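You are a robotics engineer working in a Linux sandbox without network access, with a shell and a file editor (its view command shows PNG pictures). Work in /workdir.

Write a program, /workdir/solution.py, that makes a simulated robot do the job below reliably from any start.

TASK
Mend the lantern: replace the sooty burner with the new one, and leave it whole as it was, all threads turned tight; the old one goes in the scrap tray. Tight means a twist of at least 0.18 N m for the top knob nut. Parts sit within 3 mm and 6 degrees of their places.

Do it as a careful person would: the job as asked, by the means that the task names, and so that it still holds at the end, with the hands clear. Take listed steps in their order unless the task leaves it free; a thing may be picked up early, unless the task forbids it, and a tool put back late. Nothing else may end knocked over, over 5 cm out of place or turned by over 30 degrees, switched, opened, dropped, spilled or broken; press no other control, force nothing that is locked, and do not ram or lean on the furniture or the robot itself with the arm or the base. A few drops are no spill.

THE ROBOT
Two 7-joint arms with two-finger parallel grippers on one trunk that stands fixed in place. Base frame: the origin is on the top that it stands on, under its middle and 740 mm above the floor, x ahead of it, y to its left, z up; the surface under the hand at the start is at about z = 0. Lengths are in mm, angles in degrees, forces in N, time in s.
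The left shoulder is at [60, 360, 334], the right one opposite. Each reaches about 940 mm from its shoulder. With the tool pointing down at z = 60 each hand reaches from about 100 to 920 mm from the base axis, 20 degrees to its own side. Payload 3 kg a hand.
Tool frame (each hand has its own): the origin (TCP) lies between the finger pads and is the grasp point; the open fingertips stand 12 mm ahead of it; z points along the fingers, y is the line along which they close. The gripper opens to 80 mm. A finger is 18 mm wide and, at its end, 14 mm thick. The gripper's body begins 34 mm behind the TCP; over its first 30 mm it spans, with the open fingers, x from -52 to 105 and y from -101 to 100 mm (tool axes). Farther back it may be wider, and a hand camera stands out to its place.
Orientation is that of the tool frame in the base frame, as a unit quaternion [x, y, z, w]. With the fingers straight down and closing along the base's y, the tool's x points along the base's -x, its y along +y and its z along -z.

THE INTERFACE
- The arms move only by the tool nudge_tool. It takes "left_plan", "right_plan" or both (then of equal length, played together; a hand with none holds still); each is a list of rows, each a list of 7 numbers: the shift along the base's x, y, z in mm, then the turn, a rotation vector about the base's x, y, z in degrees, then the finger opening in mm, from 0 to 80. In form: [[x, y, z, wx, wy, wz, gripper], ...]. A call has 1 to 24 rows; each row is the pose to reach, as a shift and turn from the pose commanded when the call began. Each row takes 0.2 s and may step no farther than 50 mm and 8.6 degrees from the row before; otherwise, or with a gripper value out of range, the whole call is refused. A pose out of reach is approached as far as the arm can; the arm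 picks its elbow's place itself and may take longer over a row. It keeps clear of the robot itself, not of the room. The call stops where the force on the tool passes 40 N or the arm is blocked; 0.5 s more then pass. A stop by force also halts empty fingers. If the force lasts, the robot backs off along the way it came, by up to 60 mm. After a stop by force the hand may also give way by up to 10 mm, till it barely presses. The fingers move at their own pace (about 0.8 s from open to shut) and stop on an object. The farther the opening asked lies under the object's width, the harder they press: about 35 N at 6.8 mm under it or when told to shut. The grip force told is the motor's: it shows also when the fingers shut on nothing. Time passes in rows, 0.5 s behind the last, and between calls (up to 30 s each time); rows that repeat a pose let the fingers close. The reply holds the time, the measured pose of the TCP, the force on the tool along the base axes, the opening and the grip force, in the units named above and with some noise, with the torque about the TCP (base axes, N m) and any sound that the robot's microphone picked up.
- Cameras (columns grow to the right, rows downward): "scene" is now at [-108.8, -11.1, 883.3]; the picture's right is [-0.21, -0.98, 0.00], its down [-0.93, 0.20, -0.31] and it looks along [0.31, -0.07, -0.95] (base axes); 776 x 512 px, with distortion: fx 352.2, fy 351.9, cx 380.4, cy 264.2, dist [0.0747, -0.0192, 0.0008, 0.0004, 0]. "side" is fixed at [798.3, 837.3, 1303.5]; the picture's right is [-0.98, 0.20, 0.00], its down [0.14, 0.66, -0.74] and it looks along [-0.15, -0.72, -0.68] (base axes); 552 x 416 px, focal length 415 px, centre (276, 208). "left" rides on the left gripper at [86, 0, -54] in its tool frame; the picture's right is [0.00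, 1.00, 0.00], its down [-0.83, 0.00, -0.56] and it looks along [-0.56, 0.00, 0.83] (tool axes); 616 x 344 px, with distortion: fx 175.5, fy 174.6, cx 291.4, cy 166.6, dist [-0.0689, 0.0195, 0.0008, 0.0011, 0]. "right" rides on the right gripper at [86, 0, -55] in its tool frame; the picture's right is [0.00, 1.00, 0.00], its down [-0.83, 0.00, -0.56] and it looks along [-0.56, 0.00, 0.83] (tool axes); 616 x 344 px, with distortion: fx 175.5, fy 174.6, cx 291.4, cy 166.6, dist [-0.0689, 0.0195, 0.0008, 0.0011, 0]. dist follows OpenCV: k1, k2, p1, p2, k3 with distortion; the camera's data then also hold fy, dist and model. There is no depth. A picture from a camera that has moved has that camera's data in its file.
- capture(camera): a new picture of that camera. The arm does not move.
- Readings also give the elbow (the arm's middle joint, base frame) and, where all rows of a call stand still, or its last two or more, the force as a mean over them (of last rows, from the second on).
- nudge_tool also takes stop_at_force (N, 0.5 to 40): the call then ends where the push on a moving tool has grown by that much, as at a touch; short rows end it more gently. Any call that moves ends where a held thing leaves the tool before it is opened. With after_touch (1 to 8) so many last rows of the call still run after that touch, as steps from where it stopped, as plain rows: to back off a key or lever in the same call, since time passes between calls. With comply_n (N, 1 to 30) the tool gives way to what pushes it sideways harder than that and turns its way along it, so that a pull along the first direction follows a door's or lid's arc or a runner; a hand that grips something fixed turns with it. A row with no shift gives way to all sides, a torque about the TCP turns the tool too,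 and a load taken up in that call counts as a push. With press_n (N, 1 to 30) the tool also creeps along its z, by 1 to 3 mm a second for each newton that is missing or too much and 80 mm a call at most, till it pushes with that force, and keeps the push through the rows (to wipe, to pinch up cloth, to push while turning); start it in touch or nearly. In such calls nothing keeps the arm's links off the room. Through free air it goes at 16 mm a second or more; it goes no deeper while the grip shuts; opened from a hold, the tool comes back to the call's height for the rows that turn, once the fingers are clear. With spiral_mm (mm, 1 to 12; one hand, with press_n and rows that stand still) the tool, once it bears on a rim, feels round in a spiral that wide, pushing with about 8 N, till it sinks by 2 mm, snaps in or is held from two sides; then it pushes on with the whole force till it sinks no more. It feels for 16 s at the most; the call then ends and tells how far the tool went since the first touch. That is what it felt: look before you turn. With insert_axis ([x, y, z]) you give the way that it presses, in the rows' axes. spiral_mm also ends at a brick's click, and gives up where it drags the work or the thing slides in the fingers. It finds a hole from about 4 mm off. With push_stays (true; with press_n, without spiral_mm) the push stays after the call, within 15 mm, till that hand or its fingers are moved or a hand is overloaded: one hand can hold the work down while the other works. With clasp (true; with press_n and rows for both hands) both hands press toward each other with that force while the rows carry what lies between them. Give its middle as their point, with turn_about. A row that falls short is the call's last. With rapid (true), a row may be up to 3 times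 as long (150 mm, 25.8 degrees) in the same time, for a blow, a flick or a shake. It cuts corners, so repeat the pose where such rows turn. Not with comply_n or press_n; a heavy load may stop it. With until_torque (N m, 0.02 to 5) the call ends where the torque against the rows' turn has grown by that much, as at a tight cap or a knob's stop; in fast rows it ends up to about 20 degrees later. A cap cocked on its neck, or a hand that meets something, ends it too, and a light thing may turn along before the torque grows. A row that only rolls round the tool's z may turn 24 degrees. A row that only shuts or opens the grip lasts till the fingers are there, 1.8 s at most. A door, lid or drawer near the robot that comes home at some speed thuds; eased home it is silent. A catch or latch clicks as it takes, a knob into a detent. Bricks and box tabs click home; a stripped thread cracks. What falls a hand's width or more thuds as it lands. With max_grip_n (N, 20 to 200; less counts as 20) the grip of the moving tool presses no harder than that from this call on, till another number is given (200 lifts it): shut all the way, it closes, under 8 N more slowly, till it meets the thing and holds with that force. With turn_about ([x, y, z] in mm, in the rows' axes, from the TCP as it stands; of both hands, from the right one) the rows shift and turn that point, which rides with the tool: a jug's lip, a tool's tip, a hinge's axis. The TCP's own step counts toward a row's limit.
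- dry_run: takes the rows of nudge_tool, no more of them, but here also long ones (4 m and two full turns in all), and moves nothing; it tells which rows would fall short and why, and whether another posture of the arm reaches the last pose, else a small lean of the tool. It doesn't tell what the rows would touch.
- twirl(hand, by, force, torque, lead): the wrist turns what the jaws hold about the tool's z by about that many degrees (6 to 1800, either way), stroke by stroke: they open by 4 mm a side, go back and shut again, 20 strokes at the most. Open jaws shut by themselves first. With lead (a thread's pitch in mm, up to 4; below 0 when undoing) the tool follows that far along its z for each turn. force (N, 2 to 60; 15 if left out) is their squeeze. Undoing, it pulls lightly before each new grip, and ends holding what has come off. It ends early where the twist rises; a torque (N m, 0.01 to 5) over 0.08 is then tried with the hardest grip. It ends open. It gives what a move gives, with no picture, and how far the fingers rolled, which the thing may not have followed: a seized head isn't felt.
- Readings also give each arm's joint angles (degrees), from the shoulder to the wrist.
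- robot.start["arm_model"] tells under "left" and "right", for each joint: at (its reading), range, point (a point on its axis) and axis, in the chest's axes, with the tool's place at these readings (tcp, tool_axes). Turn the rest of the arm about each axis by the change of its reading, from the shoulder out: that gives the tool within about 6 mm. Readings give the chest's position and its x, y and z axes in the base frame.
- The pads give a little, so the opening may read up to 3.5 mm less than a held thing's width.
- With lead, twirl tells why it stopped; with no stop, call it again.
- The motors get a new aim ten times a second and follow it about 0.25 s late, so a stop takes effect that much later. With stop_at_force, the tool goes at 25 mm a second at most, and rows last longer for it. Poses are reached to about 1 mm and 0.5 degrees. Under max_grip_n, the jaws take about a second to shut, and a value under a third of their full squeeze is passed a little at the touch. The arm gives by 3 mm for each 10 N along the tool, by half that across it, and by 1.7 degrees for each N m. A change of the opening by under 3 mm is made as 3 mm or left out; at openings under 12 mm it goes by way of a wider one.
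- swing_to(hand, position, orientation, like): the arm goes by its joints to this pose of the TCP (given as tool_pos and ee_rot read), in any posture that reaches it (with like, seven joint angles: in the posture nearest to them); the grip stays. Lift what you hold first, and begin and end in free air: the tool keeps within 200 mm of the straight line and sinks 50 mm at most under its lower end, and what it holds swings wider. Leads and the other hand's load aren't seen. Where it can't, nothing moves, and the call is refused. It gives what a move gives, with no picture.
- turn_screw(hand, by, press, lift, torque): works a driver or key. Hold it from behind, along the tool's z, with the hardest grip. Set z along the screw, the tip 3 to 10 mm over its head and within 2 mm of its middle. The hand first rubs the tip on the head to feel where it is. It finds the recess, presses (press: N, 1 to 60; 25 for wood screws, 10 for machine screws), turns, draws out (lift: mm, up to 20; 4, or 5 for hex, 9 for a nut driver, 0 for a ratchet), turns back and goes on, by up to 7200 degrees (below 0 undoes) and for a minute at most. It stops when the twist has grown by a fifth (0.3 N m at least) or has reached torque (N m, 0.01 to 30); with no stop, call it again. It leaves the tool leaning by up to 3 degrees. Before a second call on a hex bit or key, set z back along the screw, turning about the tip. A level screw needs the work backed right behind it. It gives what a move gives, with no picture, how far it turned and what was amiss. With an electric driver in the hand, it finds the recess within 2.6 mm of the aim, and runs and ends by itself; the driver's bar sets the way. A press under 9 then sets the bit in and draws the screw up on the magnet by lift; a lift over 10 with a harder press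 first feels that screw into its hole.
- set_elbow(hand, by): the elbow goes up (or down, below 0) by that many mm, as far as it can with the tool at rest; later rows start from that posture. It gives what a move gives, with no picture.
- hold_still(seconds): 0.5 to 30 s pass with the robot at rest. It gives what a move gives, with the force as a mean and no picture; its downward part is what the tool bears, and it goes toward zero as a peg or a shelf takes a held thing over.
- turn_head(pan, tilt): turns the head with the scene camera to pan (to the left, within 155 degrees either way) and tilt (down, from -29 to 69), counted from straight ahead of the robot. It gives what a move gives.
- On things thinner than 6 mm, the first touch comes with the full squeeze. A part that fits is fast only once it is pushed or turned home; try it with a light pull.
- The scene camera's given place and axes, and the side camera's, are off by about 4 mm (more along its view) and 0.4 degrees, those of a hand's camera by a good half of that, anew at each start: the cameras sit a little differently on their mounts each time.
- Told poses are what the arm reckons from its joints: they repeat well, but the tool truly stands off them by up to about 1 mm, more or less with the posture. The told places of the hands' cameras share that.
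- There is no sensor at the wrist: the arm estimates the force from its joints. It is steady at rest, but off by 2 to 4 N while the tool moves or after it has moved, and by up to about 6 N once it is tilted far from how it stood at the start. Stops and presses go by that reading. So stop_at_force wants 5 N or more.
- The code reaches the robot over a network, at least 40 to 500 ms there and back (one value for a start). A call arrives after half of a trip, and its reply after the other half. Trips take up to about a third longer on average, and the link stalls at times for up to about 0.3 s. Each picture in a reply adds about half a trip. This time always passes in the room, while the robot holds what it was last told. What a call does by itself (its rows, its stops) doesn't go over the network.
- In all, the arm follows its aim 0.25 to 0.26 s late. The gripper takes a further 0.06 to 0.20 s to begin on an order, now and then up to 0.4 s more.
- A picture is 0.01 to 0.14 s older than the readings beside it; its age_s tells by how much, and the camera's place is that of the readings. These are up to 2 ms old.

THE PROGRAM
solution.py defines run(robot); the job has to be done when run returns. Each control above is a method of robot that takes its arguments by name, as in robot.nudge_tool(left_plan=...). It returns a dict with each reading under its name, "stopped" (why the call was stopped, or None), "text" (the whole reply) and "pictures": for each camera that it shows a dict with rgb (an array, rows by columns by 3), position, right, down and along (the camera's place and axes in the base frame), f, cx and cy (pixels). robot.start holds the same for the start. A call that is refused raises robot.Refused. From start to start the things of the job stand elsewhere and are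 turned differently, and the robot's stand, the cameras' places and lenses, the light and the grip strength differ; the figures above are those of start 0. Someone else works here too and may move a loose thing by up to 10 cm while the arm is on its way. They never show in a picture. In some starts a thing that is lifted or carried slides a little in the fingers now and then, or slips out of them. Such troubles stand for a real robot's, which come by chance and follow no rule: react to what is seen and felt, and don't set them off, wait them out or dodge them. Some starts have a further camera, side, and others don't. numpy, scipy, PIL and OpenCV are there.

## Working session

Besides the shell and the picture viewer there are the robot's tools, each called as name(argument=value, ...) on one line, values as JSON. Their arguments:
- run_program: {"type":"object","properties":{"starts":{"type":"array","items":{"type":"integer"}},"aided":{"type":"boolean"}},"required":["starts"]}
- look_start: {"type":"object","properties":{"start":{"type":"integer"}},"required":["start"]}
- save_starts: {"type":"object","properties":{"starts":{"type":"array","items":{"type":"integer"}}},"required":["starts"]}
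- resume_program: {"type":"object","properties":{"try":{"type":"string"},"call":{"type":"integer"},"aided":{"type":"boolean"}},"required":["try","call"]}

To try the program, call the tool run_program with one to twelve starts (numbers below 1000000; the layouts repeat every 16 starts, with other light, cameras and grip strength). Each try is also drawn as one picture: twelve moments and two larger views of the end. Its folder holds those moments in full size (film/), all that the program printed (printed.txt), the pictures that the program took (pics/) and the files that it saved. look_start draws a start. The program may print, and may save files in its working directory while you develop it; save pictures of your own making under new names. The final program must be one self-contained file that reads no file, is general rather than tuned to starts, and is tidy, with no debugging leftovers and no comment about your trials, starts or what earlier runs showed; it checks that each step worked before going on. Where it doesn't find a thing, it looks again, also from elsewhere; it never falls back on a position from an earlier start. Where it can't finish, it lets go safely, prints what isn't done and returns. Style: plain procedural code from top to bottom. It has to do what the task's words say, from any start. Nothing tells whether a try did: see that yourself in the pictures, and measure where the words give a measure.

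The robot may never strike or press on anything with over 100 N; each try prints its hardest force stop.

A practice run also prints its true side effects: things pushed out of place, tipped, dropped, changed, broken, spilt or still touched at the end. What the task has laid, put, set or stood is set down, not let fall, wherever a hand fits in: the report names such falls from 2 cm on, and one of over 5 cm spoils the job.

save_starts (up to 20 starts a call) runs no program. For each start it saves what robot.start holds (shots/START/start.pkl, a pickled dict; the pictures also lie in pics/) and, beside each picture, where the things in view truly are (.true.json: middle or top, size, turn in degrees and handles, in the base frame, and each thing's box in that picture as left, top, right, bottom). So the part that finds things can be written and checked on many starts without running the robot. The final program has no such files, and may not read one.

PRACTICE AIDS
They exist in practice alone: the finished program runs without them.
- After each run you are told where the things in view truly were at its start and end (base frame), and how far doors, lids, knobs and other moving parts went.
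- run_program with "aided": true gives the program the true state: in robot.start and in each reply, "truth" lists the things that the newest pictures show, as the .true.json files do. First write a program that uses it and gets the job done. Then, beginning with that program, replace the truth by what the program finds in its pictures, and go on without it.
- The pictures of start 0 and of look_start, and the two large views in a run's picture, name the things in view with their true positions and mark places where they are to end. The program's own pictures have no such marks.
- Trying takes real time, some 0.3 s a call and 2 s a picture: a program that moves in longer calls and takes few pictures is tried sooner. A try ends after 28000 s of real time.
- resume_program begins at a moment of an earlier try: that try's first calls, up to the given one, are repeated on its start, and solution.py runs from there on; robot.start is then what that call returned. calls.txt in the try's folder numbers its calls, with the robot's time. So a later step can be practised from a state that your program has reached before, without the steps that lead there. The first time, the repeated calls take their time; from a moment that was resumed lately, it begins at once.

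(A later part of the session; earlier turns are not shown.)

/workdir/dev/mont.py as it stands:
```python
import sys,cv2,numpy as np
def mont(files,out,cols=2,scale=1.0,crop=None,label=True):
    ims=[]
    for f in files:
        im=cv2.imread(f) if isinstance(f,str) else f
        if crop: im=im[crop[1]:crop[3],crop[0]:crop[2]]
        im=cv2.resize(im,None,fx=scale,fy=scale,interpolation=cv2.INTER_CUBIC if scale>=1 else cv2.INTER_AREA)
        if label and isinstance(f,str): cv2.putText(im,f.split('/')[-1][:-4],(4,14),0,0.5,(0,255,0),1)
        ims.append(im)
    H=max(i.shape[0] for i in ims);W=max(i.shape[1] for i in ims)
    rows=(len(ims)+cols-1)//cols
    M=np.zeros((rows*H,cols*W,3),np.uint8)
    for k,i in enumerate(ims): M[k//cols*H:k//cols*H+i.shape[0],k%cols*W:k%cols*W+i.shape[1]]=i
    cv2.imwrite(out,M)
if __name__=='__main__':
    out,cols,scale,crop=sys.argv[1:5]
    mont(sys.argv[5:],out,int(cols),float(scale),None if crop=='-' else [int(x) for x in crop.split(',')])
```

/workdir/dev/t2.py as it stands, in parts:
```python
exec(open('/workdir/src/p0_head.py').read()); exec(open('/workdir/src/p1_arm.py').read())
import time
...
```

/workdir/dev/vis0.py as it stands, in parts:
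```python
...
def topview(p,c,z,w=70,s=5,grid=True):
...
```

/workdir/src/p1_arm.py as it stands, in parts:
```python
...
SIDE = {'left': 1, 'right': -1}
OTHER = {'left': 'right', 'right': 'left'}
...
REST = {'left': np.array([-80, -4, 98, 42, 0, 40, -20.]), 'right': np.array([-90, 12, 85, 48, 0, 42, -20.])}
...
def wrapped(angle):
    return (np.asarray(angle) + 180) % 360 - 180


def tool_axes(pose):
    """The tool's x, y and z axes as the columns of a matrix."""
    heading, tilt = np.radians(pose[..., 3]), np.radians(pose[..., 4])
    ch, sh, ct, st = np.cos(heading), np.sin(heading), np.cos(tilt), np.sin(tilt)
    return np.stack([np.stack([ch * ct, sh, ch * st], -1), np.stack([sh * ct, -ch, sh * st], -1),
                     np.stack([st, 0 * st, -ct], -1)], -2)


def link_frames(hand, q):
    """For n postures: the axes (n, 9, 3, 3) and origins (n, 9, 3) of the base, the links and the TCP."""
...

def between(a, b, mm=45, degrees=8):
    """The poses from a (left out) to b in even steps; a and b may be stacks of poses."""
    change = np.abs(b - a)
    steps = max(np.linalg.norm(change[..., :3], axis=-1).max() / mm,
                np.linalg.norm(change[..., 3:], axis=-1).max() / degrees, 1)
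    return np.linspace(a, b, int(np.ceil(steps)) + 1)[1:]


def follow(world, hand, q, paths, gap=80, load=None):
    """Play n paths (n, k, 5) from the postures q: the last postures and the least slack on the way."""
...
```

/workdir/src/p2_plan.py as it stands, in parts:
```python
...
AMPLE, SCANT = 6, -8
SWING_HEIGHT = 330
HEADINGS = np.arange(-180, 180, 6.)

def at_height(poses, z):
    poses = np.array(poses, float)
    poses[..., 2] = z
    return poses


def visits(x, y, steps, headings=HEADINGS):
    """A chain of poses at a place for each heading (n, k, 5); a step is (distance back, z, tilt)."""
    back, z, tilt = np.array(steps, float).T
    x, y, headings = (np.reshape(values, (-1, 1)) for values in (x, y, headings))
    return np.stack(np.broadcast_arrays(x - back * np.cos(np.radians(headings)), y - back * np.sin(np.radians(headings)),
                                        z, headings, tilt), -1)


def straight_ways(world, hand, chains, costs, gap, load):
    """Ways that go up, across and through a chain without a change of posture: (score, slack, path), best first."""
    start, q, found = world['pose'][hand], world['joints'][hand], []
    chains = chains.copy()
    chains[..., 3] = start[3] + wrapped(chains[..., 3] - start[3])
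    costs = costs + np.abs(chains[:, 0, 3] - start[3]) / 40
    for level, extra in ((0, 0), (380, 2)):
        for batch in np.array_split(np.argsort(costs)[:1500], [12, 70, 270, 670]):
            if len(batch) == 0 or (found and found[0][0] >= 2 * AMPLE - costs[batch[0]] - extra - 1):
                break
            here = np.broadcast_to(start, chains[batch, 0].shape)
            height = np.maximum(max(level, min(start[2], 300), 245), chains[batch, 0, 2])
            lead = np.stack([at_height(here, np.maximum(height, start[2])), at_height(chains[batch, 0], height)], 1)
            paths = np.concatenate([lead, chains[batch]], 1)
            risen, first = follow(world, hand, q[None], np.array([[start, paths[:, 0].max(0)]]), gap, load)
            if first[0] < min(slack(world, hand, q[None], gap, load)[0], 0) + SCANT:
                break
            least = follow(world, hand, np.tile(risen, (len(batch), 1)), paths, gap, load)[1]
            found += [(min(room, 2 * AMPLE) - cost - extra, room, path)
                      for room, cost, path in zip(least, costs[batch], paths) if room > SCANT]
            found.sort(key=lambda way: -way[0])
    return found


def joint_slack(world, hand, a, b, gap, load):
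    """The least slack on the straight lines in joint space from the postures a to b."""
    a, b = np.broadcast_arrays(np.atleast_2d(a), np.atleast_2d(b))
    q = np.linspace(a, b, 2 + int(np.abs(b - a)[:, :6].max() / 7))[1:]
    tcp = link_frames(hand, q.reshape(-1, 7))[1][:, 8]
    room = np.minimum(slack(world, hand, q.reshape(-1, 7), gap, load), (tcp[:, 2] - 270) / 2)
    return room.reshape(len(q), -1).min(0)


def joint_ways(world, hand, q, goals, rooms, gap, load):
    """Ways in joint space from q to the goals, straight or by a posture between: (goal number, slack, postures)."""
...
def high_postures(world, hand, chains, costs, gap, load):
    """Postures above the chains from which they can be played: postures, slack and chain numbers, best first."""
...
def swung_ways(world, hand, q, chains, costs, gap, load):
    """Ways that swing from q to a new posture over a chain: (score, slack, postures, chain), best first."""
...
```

```bash
cd /workdir && tail -40 runs/019_start1/printed.txt | cut -c1-330; tail -25 runs/018_start1/printed.txt | cut -c1-300
```

```text
   t 519.6 left [151.0, -147.0, 205.3] F [-1.3, 1.7, 19.0] T [-0.12, -0.05, 0.57] gap 27.9 41.7 q [38.2, 6.5, 42.0, 133.1, -8.9, 42.4, -2.9] stop None []
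       hire lantern tank [152.0, -145.0, 99.0] 14.0 0 [0.0, 198.0]
       top knob nut [151.0, -146.0, 200.0] -10.0 0 [190.0, 211.0]
   >> ["left joints allow a turn about the tool's z of: [240.0, -120.0]"]
   t 521.2 left [151.6, -146.5, 205.1] F [0.4, 0.9, 19.3] T [-0.1, -0.14, 0.55] gap 27.9 41.1 q [37.6, 6.4, 42.6, 133.2, -9.1, 42.2, -9.0] stop None []
       hire lantern tank [153.0, -145.0, 99.0] 13.0 0 [0.0, 198.0]
       top knob nut [152.0, -145.0, 200.0] -15.0 0 [190.0, 211.0]
   >> ["left joints allow a turn about the tool's z of: [230.0, -130.0]"]
   t 522.8 left [151.5, -146.4, 205.0] F [1.3, 2.2, 19.0] T [-0.18, -0.13, 0.72] gap 28.2 40.7 q [37.1, 6.3, 43.1, 133.4, -9.3, 41.8, -14.5] stop None []
       hire lantern tank [153.0, -145.0, 99.0] 13.0 0 [0.0, 198.0]
       top knob nut [152.0, -145.0, 200.0] -18.0 0 [190.0, 211.0]
   >> ["left joints allow a turn about the tool's z of: [220.0, -130.0]"]
   t 524.4 left [151.0, -147.3, 205.2] F [-0.4, 1.1, 22.4] T [0.21, -0.19, 0.48] gap 28.2 41.4 q [36.6, 6.4, 43.6, 133.5, -9.4, 41.5, -20.6] stop None []
       hire lantern tank [153.0, -145.0, 99.0] 13.0 0 [0.0, 198.0]
       top knob nut [152.0, -145.0, 200.0] -19.0 0 [190.0, 211.0]
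   >> ["left joints allow a turn about the tool's z of: [220.0, -140.0]"]
   t 526.1 left [150.9, -147.1, 205.1] F [0.0, 3.1, 29.9] T [-0.13, -0.14, 0.57] gap 28.2 40.9 q [36.0, 6.2, 44.2, 133.9, -9.7, 40.9, -26.2] stop None []
       hire lantern tank [153.0, -145.0, 99.0] 12.0 0 [0.0, 198.0]
       top knob nut [152.0, -145.0, 200.0] -19.0 0 [190.0, 211.0]
   >> ["left joints allow a turn about the tool's z of: [210.0, -150.0]"]
   t 527.7 left [150.9, -147.1, 205.1] F [-2.8, 4.6, 30.6] T [-0.36, -0.13, 0.47] gap 27.9 40.8 q [35.3, 6.2, 44.9, 134.0, -9.6, 40.6, -32.5] stop None []
       hire lantern tank [153.0, -145.0, 99.0] 12.0 0 [0.0, 198.0]
       top knob nut [153.0, -145.0, 200.0] -20.0 0 [190.0, 211.0]
   >> ["left joints allow a turn about the tool's z of: [210.0, -150.0]"]
   t 529.4 left [152.1, -147.2, 205.1] F [2.5, 2.4, 28.0] T [-0.21, -0.26, 0.55] gap 27.9 41.0 q [34.6, 6.2, 45.4, 134.2, -9.5, 40.2, -38.4] stop None []
       hire lantern tank [154.0, -145.0, 99.0] 11.0 0 [0.0, 198.0]
       top knob nut [154.0, -146.0, 200.0] -22.0 0 [190.0, 211.0]
   >> ["left joints allow a turn about the tool's z of: [200.0, -160.0]"]
   t 531.0 left [152.1, -146.9, 205.0] F [0.6, 3.0, 28.4] T [-0.5, -0.24, 0.84] gap 27.9 41.7 q [33.9, 6.1, 46.1, 134.4, -9.4, 39.8, -44.1] stop None []
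       hire lantern tank [154.0, -146.0, 99.0] 11.0 0 [0.0, 198.0]
       top knob nut [154.0, -146.0, 200.0] -25.0 0 [190.0, 211.0]
   >> ["left joints allow a turn about the tool's z of: [190.0, -160.0]"]
   t 532.7 left [153.5, -148.3, 204.9] F [6.3, 3.0, 30.0] T [-0.56, -0.01, 0.5] gap 28.2 41.7 q [33.1, 6.4, 46.7, 134.3, -9.6, 39.7, -50.5] stop None []
       hire lantern tank [156.0, -147.0, 99.0] 7.0 0 [0.0, 198.0]
       top knob nut [155.0, -147.0, 200.0] -29.0 0 [190.0, 211.0]
   >> ["left joints allow a turn about the tool's z of: [190.0, -170.0]"]
   t 534.4 left [153.6, -148.3, 204.9] F [2.0, 1.2, 2.3] T [-0.12, 0.19, -0.08] gap 40.0 0.0 q [33.0, 6.4, 46.7, 134.3, -9.6, 39.6, -50.6] stop None []
       hire lantern tank [156.0, -147.0, 99.0] 7.0 0 [0.0, 198.0]
       top knob nut [155.0, -147.0, 200.0] -29.0 0 [190.0, 211.0]
       top knob nut [151.0, -146.0, 200.0] 14.0 0 [190.0, 211.0]
   t 506.0 left [151.4, -146.9, 205.2] F [-0.6, 2.3, 19.5] T [-0.03, -0.27, 0.42] gap 27.9 41.5 q [40.1, 6.5, 40.0, 132.7, -8.0, 43.1, 19.9] stop None []
       hire lantern tank [152.0, -146.0, 99.0] 15.0 0 [0.0, 198.0]
       top knob nut [151.0, -146.0, 200.0] 12.0 0 [190.0, 211.0]
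   t 507.8 left [151.3, -146.9, 205.2] F [1.4, 2.1, 18.4] T [-0.21, -0.11, 0.32] gap 27.9 41.0 q [39.9, 6.5, 40.3, 132.7, -8.2, 43.1, 17.0] stop None []
       hire lantern tank [152.0, -146.0, 99.0] 15.0 0 [0.0, 198.0]
       top knob nut [151.0, -146.0, 200.0] 9.0 0 [190.0, 211.0]
   t 509.6 left [151.3, -147.0, 205.2] F [1.8, 1.2, 19.0] T [-0.08, 0.04, 0.42] gap 27.9 41.2 q [39.6, 6.5, 40.5, 132.8, -8.3, 42.9, 14.4] stop None []
       hire lantern tank [152.0, -146.0, 99.0] 15.0 0 [0.0, 198.0]
       top knob nut [151.0, -146.0, 200.0] 7.0 0 [190.0, 211.0]
   t 511.4 left [151.2, -147.0, 205.2] F [1.2, 1.2, 20.5] T [-0.11, -0.06, 0.44] gap 27.9 40.9 q [39.4, 6.5, 40.8, 132.8, -8.4, 42.9, 11.4] stop None []
       hire lantern tank [152.0, -146.0, 99.0] 15.0 0 [0.0, 198.0]
       top knob nut [151.0, -146.0, 200.0] 4.0 0 [190.0, 211.0]
   t 513.2 left [151.2, -147.0, 205.1] F [0.2, 1.6, 20.4] T [-0.06, -0.11, 0.55] gap 27.9 41.0 q [39.1, 6.5, 41.0, 132.8, -8.5, 42.8, 8.5] stop None []
       hire lantern tank [152.0, -146.0, 99.0] 15.0 0 [0.0, 198.0]
       top knob nut [151.0, -146.0, 200.0] 1.0 0 [190.0, 211.0]
   t 515.0 left [151.1, -147.0, 205.1] F [1.4, 2.0, 19.5] T [-0.15, -0.13, 0.48] gap 27.9 41.2 q [38.9, 6.5, 41.3, 132.8, -8.7, 42.8, 5.7] stop None []
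       hire lantern tank [152.0, -146.0, 99.0] 15.0 0 [0.0, 198.0]
       top knob nut [151.0, -146.0, 200.0] -2.0 0 [190.0, 211.0]
   t 516.8 left [151.0, -147.0, 205.1] F [1.6, 0.7, 20.1] T [-0.03, -0.08, 0.64] gap 27.9 40.8 q [38.7, 6.5, 41.5, 133.0, -8.7, 42.6, 2.9] stop None []
       hire lantern tank [152.0, -146.0, 99.0] 15.0 0 [0.0, 198.0]
       top knob nut [151.0, -146.0, 200.0] -4.0 0 [190.0, 211.0]
   t 518.5 left [151.0, -146.9, 205.0] F [1.1, 0.0, 1.8] T [0.04, 0.09, 0.09] gap 40.0 0.0 q [38.6, 6.4, 41.6, 133.0, -8.8, 42.5, 2.8] stop None []
       hire lantern tank [152.0, -146.0, 99.0] 15.0 0 [0.0, 198.0]
       top knob nut [151.0, -146.0, 200.0] -4.0 0 [190.0, 211.0]
```

```bash
cd /workdir && python3 - <<'E'
import re
s=open('src/p1_arm.py').read()
s=re.sub(r"REST = \{.*","REST = {'left': np.array([-80, -4, 98, 42, 0, 40, -20.]), 'right': np.array([-112, 12, 107, 48, 0, 42, -20.])}",s)
s=s.replace('def between(a, b, mm=45, degrees=8):','def between(a, b, mm=45, degrees=7.5):')
open('src/p1_arm.py','w').write(s)
s=open('src/p2_plan.py').read()
a=s.index('def visits'); b=s.index('def joint_slack')
s=s[:a]+'''def visits(x, y, steps, headings=HEADINGS):
    """A chain of poses for each place and heading (n, k, 5); a step is (distance back, z, tilt)."""
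    back, z, tilt = np.array(steps, float).T
    x, y, headings = (np.reshape(values, (-1, 1)) for values in (x, y, headings))
    x, y = x - back * np.cos(np.radians(headings)), y - back * np.sin(np.radians(headings))
    return np.stack(np.broadcast_arrays(x, y, z, headings, tilt), -1)


def straight_ways(world, hand, chains, costs, gap, load):
    """Ways up, across and through a chain that keep the arm's posture: (score, slack, path), best first."""
    start, q, found = world['pose'][hand], world['joints'][hand][None], []
    chains = chains.copy()
    turns = wrapped(chains[:, 0, 3] - start[3])
    chains[..., 3] += (start[3] + turns - chains[:, 0, 3])[:, None]
    costs = costs + np.abs(turns) / 40
    for level, extra in ((max(TRAVEL_HEIGHT, 215 + (load[1] if load else 0)), 0), (380, 2)):
        up = at_height(start, max(level, start[2]))
        risen, room = follow(world, hand, q, np.array([[start, up]]), gap, load)
        if extra and room[0] < 0:
            break
        for batch in np.split(np.argsort(costs)[:1400], [12, 90, 300, 700]):
            if len(batch) == 0 or (found and found[0][0] >= 1.5 * AMPLE - costs[batch[0]] - extra):
                break
            over = at_height(chains[batch, :1], np.maximum(level, chains[batch, :1, 2]))
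            paths = np.concatenate([np.broadcast_to(up, over.shape), over, chains[batch]], 1)
            least = follow(world, hand, np.tile(risen, (len(batch), 1)), paths, gap, load)[1]
            found += [(min(room, 2 * AMPLE) - cost - extra, room, path)
                      for room, cost, path in zip(least, costs[batch], paths) if room > SCANT]
            found.sort(key=lambda way: -way[0])
    return found


'''+s[b:]
s=s.replace("SWING_HEIGHT = 330","TRAVEL_HEIGHT, SWING_HEIGHT = 245, 330").replace("np.arange(-180, 180, 6.)","np.arange(-180, 180, 4.)")
open('src/p2_plan.py','w').write(s)
E
cat > src/p3_move.py <<'E'
# ---------------------------------------------------------------- moving


def note(world, reply):
    world['reply'] = reply
    for hand in SIDE:
        world['joints'][hand] = np.array(reply[hand + '_joint angles'], float)
    return reply


def tool(world, hand):
    """The measured place and axes of a tool."""
    reply = world['reply']
    return np.array(reply[hand + '_tool_pos'], float), Rotation.from_quat(reply[hand + '_ee_rot']).as_matrix()


def aim_here(world, hand):
    """Take the measured pose as the commanded one, as the robot does after a stop."""
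    place, axes = world['aim'][hand] = tool(world, hand)
    heading, tilt = np.degrees(np.arctan2([axes[0, 1], axes[2, 0]], [-axes[1, 1], -axes[2, 2]]))
    world['pose'][hand] = np.array([*place, heading, tilt])


def nudge(world, rows, **options):
    return note(world, world['robot'].nudge_tool(**{world['hand'] + '_plan': np.array(rows, float).tolist()}, **options))


def rows_to(world, poses):
    place, axes = world['aim'][world['hand']]
    turns = Rotation.from_matrix(tool_axes(poses) @ axes.T).as_rotvec(degrees=True)
    return np.column_stack([poses[:, :3] - place, turns, np.full(len(poses), world['gap'][world['hand']])])


def check_held(world):
    """Raise Dropped if the part that the hand should hold has left it."""
    name = world['held']
    if name and world['reply'][world['hand'] + '_finger_gap'] < PARTS[name]['width'] - 5:
        world['held'] = None
        raise Dropped(name)


def glide(world, path, mm=45, **options):
    """Move the working hand through the poses; gives False if it was stopped or held back."""
    hand = world['hand']
    path = np.vstack([world['pose'][hand], path])
    path[:, 3] += path[0, 3] + wrapped(path[1, 3] - path[0, 3]) - path[1, 3]
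    path[0] = world['pose'][hand]
    legs = [between(a, b, mm) for a, b in zip(path, path[1:]) if not np.allclose(a, b, atol=0.05)]
    poses = np.vstack([np.vstack([leg, leg[-1:]]) for leg in legs])[:-1] if legs else path[-1:]
    while len(poses):
        turned = np.abs(poses[:24, 3:] - world['pose'][hand][3:]).sum(1) > 95
        count = turned.argmax() if turned.any() else 24
        reply = nudge(world, rows_to(world, poses[:count]), **options)
        last, poses = poses[:count][-1], poses[count:]
        world['pose'][hand], world['aim'][hand] = last, (last[:3], tool_axes(last))
        stopped = reply['stopped'] or 'out of reach' in reply['text']
        if stopped or np.linalg.norm(tool(world, hand)[0] - last[:3]) > 6:
            aim_here(world, hand)
            check_held(world)
            return False
    check_held(world)
    return True


def here(world, **changes):
    """The commanded pose of the working hand with some of x, y, z, heading and tilt changed."""
    pose = world['pose'][world['hand']].copy()
    for i, key in enumerate(('x', 'y', 'z', 'heading', 'tilt')):
        pose[i] = changes.get(key, pose[i])
    return pose


def set_gap(world, gap, **options):
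    """Open or shut the fingers and give the opening that they reach."""
    world['gap'][world['hand']] = gap
    nudge(world, [[0, 0, 0, 0, 0, 0, gap]], **options)
    return world['reply'][world['hand'] + '_finger_gap']


def swing(world, hand, way):
    """Swing through the postures in stretches that are nearly straight; gives False if the robot refuses."""
    for goal in way:
        start = world['joints'][hand]
        for count in (1, 2, 3, 4):
            tcp = link_frames(hand, np.linspace(start, goal, 2 * count + 1))[1][:, 8]
            sag = np.minimum(tcp[:-1:2, 2], tcp[2::2, 2]) - tcp[1::2, 2]
            if np.linalg.norm(tcp[1::2] - (tcp[:-1:2] + tcp[2::2]) / 2, axis=1).max() < 130 and sag.max() < 25:
                break
        for q in np.linspace(start, goal, count + 1)[1:]:
            axes, origins = link_frames(hand, q[None])
            try:
                reply = note(world, world['robot'].swing_to(
                    hand=hand, position=origins[0, 8].tolist(), like=q.tolist(),
                    orientation=Rotation.from_matrix(axes[0, 8]).as_quat().tolist()))
            except world['robot'].Refused:
                return False
            aim_here(world, hand)
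            check_held(world)
            if reply['stopped'] or np.abs(world['joints'][hand] - q).max() > 25:
                return False
    return True


def load_of(world):
    """The finger opening, and the radius and hang of the held part."""
    part = PARTS.get(world['held'])
    if part:
        return part['width'], (part['radius'], part['grip'])
    return world['gap'][world['hand']], None


def rise(world):
    """Bring the working hand up to where it may swing."""
    x, y, z, heading, tilt = here(world)
    if z < SWING_HEIGHT - 20:
        dx, dy, turn = (grid.ravel() for grid in np.meshgrid([0, 70, -70], [0, 70, -70], [0, 20, -20]))
        chains = visits(x + dx, y + dy, [(0, SWING_HEIGHT, tilt)], heading + turn)
        ways = straight_ways(world, world['hand'], chains, np.hypot(dx, dy) / 40, *load_of(world))
        if not ways or not glide(world, ways[0][2]):
            raise Trouble('the arm found no way up')


def rest(world, hand):
    """Put an arm in its resting posture, well above the work."""
    world['hand'] = hand
    for _ in range(4):
        q = world['joints'][hand]
        if np.abs(q - REST[hand]).max() < 12:
            return
        rise(world)
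        q = world['joints'][hand]
        ways = joint_ways(world, hand, q, REST[hand][None], np.array([99.]), *load_of(world))
        if ways:
            swing(world, hand, max(ways, key=lambda way: min(way[1], 2 * AMPLE) - len(way[2]))[2])
    raise Trouble('the %s arm found no way to its resting place' % hand)


def use(world, hand):
    if hand != world['hand']:
        rest(world, world['hand'])
        world['hand'] = hand


def reachable(world, path):
    """Ask the robot whether the arm would get through the path."""
    path = np.vstack([here(world), path])
    poses = np.vstack([between(a, b, 1000, 80) for a, b in zip(path, path[1:])])
    reply = world['robot'].dry_run(**{world['hand'] + '_plan': rows_to(world, poses[:24]).tolist()})
    return 'fall short' not in reply['text']


def visit(world, chains, costs=0, upto=0):
    """Take the working hand to the best of the chains, as far as its pose number upto; gives that chain."""
    hand, costs = world['hand'], np.zeros(len(chains)) + costs
    needed = AMPLE
    for attempt in range(6):
        gap, load = load_of(world)
        level = np.abs(tool_axes(here(world)) - world['aim'][hand][1]).max() < 0.08 and here(world)[2] < 700
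        ways = straight_ways(world, hand, chains, costs, gap, load) if level else []
        score, room = ways[0][:2] if ways else (-99, -99)
        if room < needed or score < AMPLE - 5 - costs.min():
            rooms, numbers = high_postures(world, hand, chains, costs, gap, load)[1:]
            better = len(rooms) and attempt < 2 and min(rooms[0], 2 * AMPLE) - costs[numbers[0]] > score + 5
        else:
            better = False
        path = None if better else next((way[2] for way in ways[:4] if reachable(world, way[2])), None)
        if path is not None:
            if glide(world, path[:3 + upto]):
                path[:, 3] += here(world)[3] - path[2 + upto, 3]
                return path[2:]
            glide(world, [here(world, z=max(here(world)[2], TRAVEL_HEIGHT))], 20)
            continue
        rise(world)
        swings = swung_ways(world, hand, world['joints'][hand], chains, costs, gap, load)
        for way in swings[:12:4]:
            q = world['joints'][hand]
            if swing(world, hand, way[2]) or np.abs(q - world['joints'][hand]).max() > 3:
                break
        needed = 0
    raise Trouble('the arm found no clear way')


def best_hand(world, chain_sets):
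    """The hand that has the most room for all the sets of chains; the one at work if it has enough."""
    resting = dict(world, joints=REST)
    rooms = {}
    for hand in (world['hand'], OTHER[world['hand']]):
        found = [high_postures(resting, hand, chains, np.zeros(len(chains)), gap, None)[1] for chains, gap in chain_sets]
        rooms[hand] = min(np.sort(np.append(room, [-99] * 4))[-4:].mean() for room in found)
        if rooms[hand] >= AMPLE + 2:
            break
    return max(rooms, key=rooms.get)
E
```

```text
(no output)
```

```bash
cd /workdir && python3 - <<'E'
import sys; sys.path.insert(0,'dev')
from vis0 import *
from mont import mont
ims=[]
for i in (0,1,13,14):
    import pickle
    p=dict(pickle.load(open(f'shots/{i}/start.pkl','rb'))['pictures']['scene'])
    for k in ('position','right','down','along'): p[k]=np.array(p[k],float)
    im=topview(p,(200,0),0,700,0.55); ims.append(im[100:620])
mont(ims,'pics/m.png',2)
E
```

```text
(no output)
```

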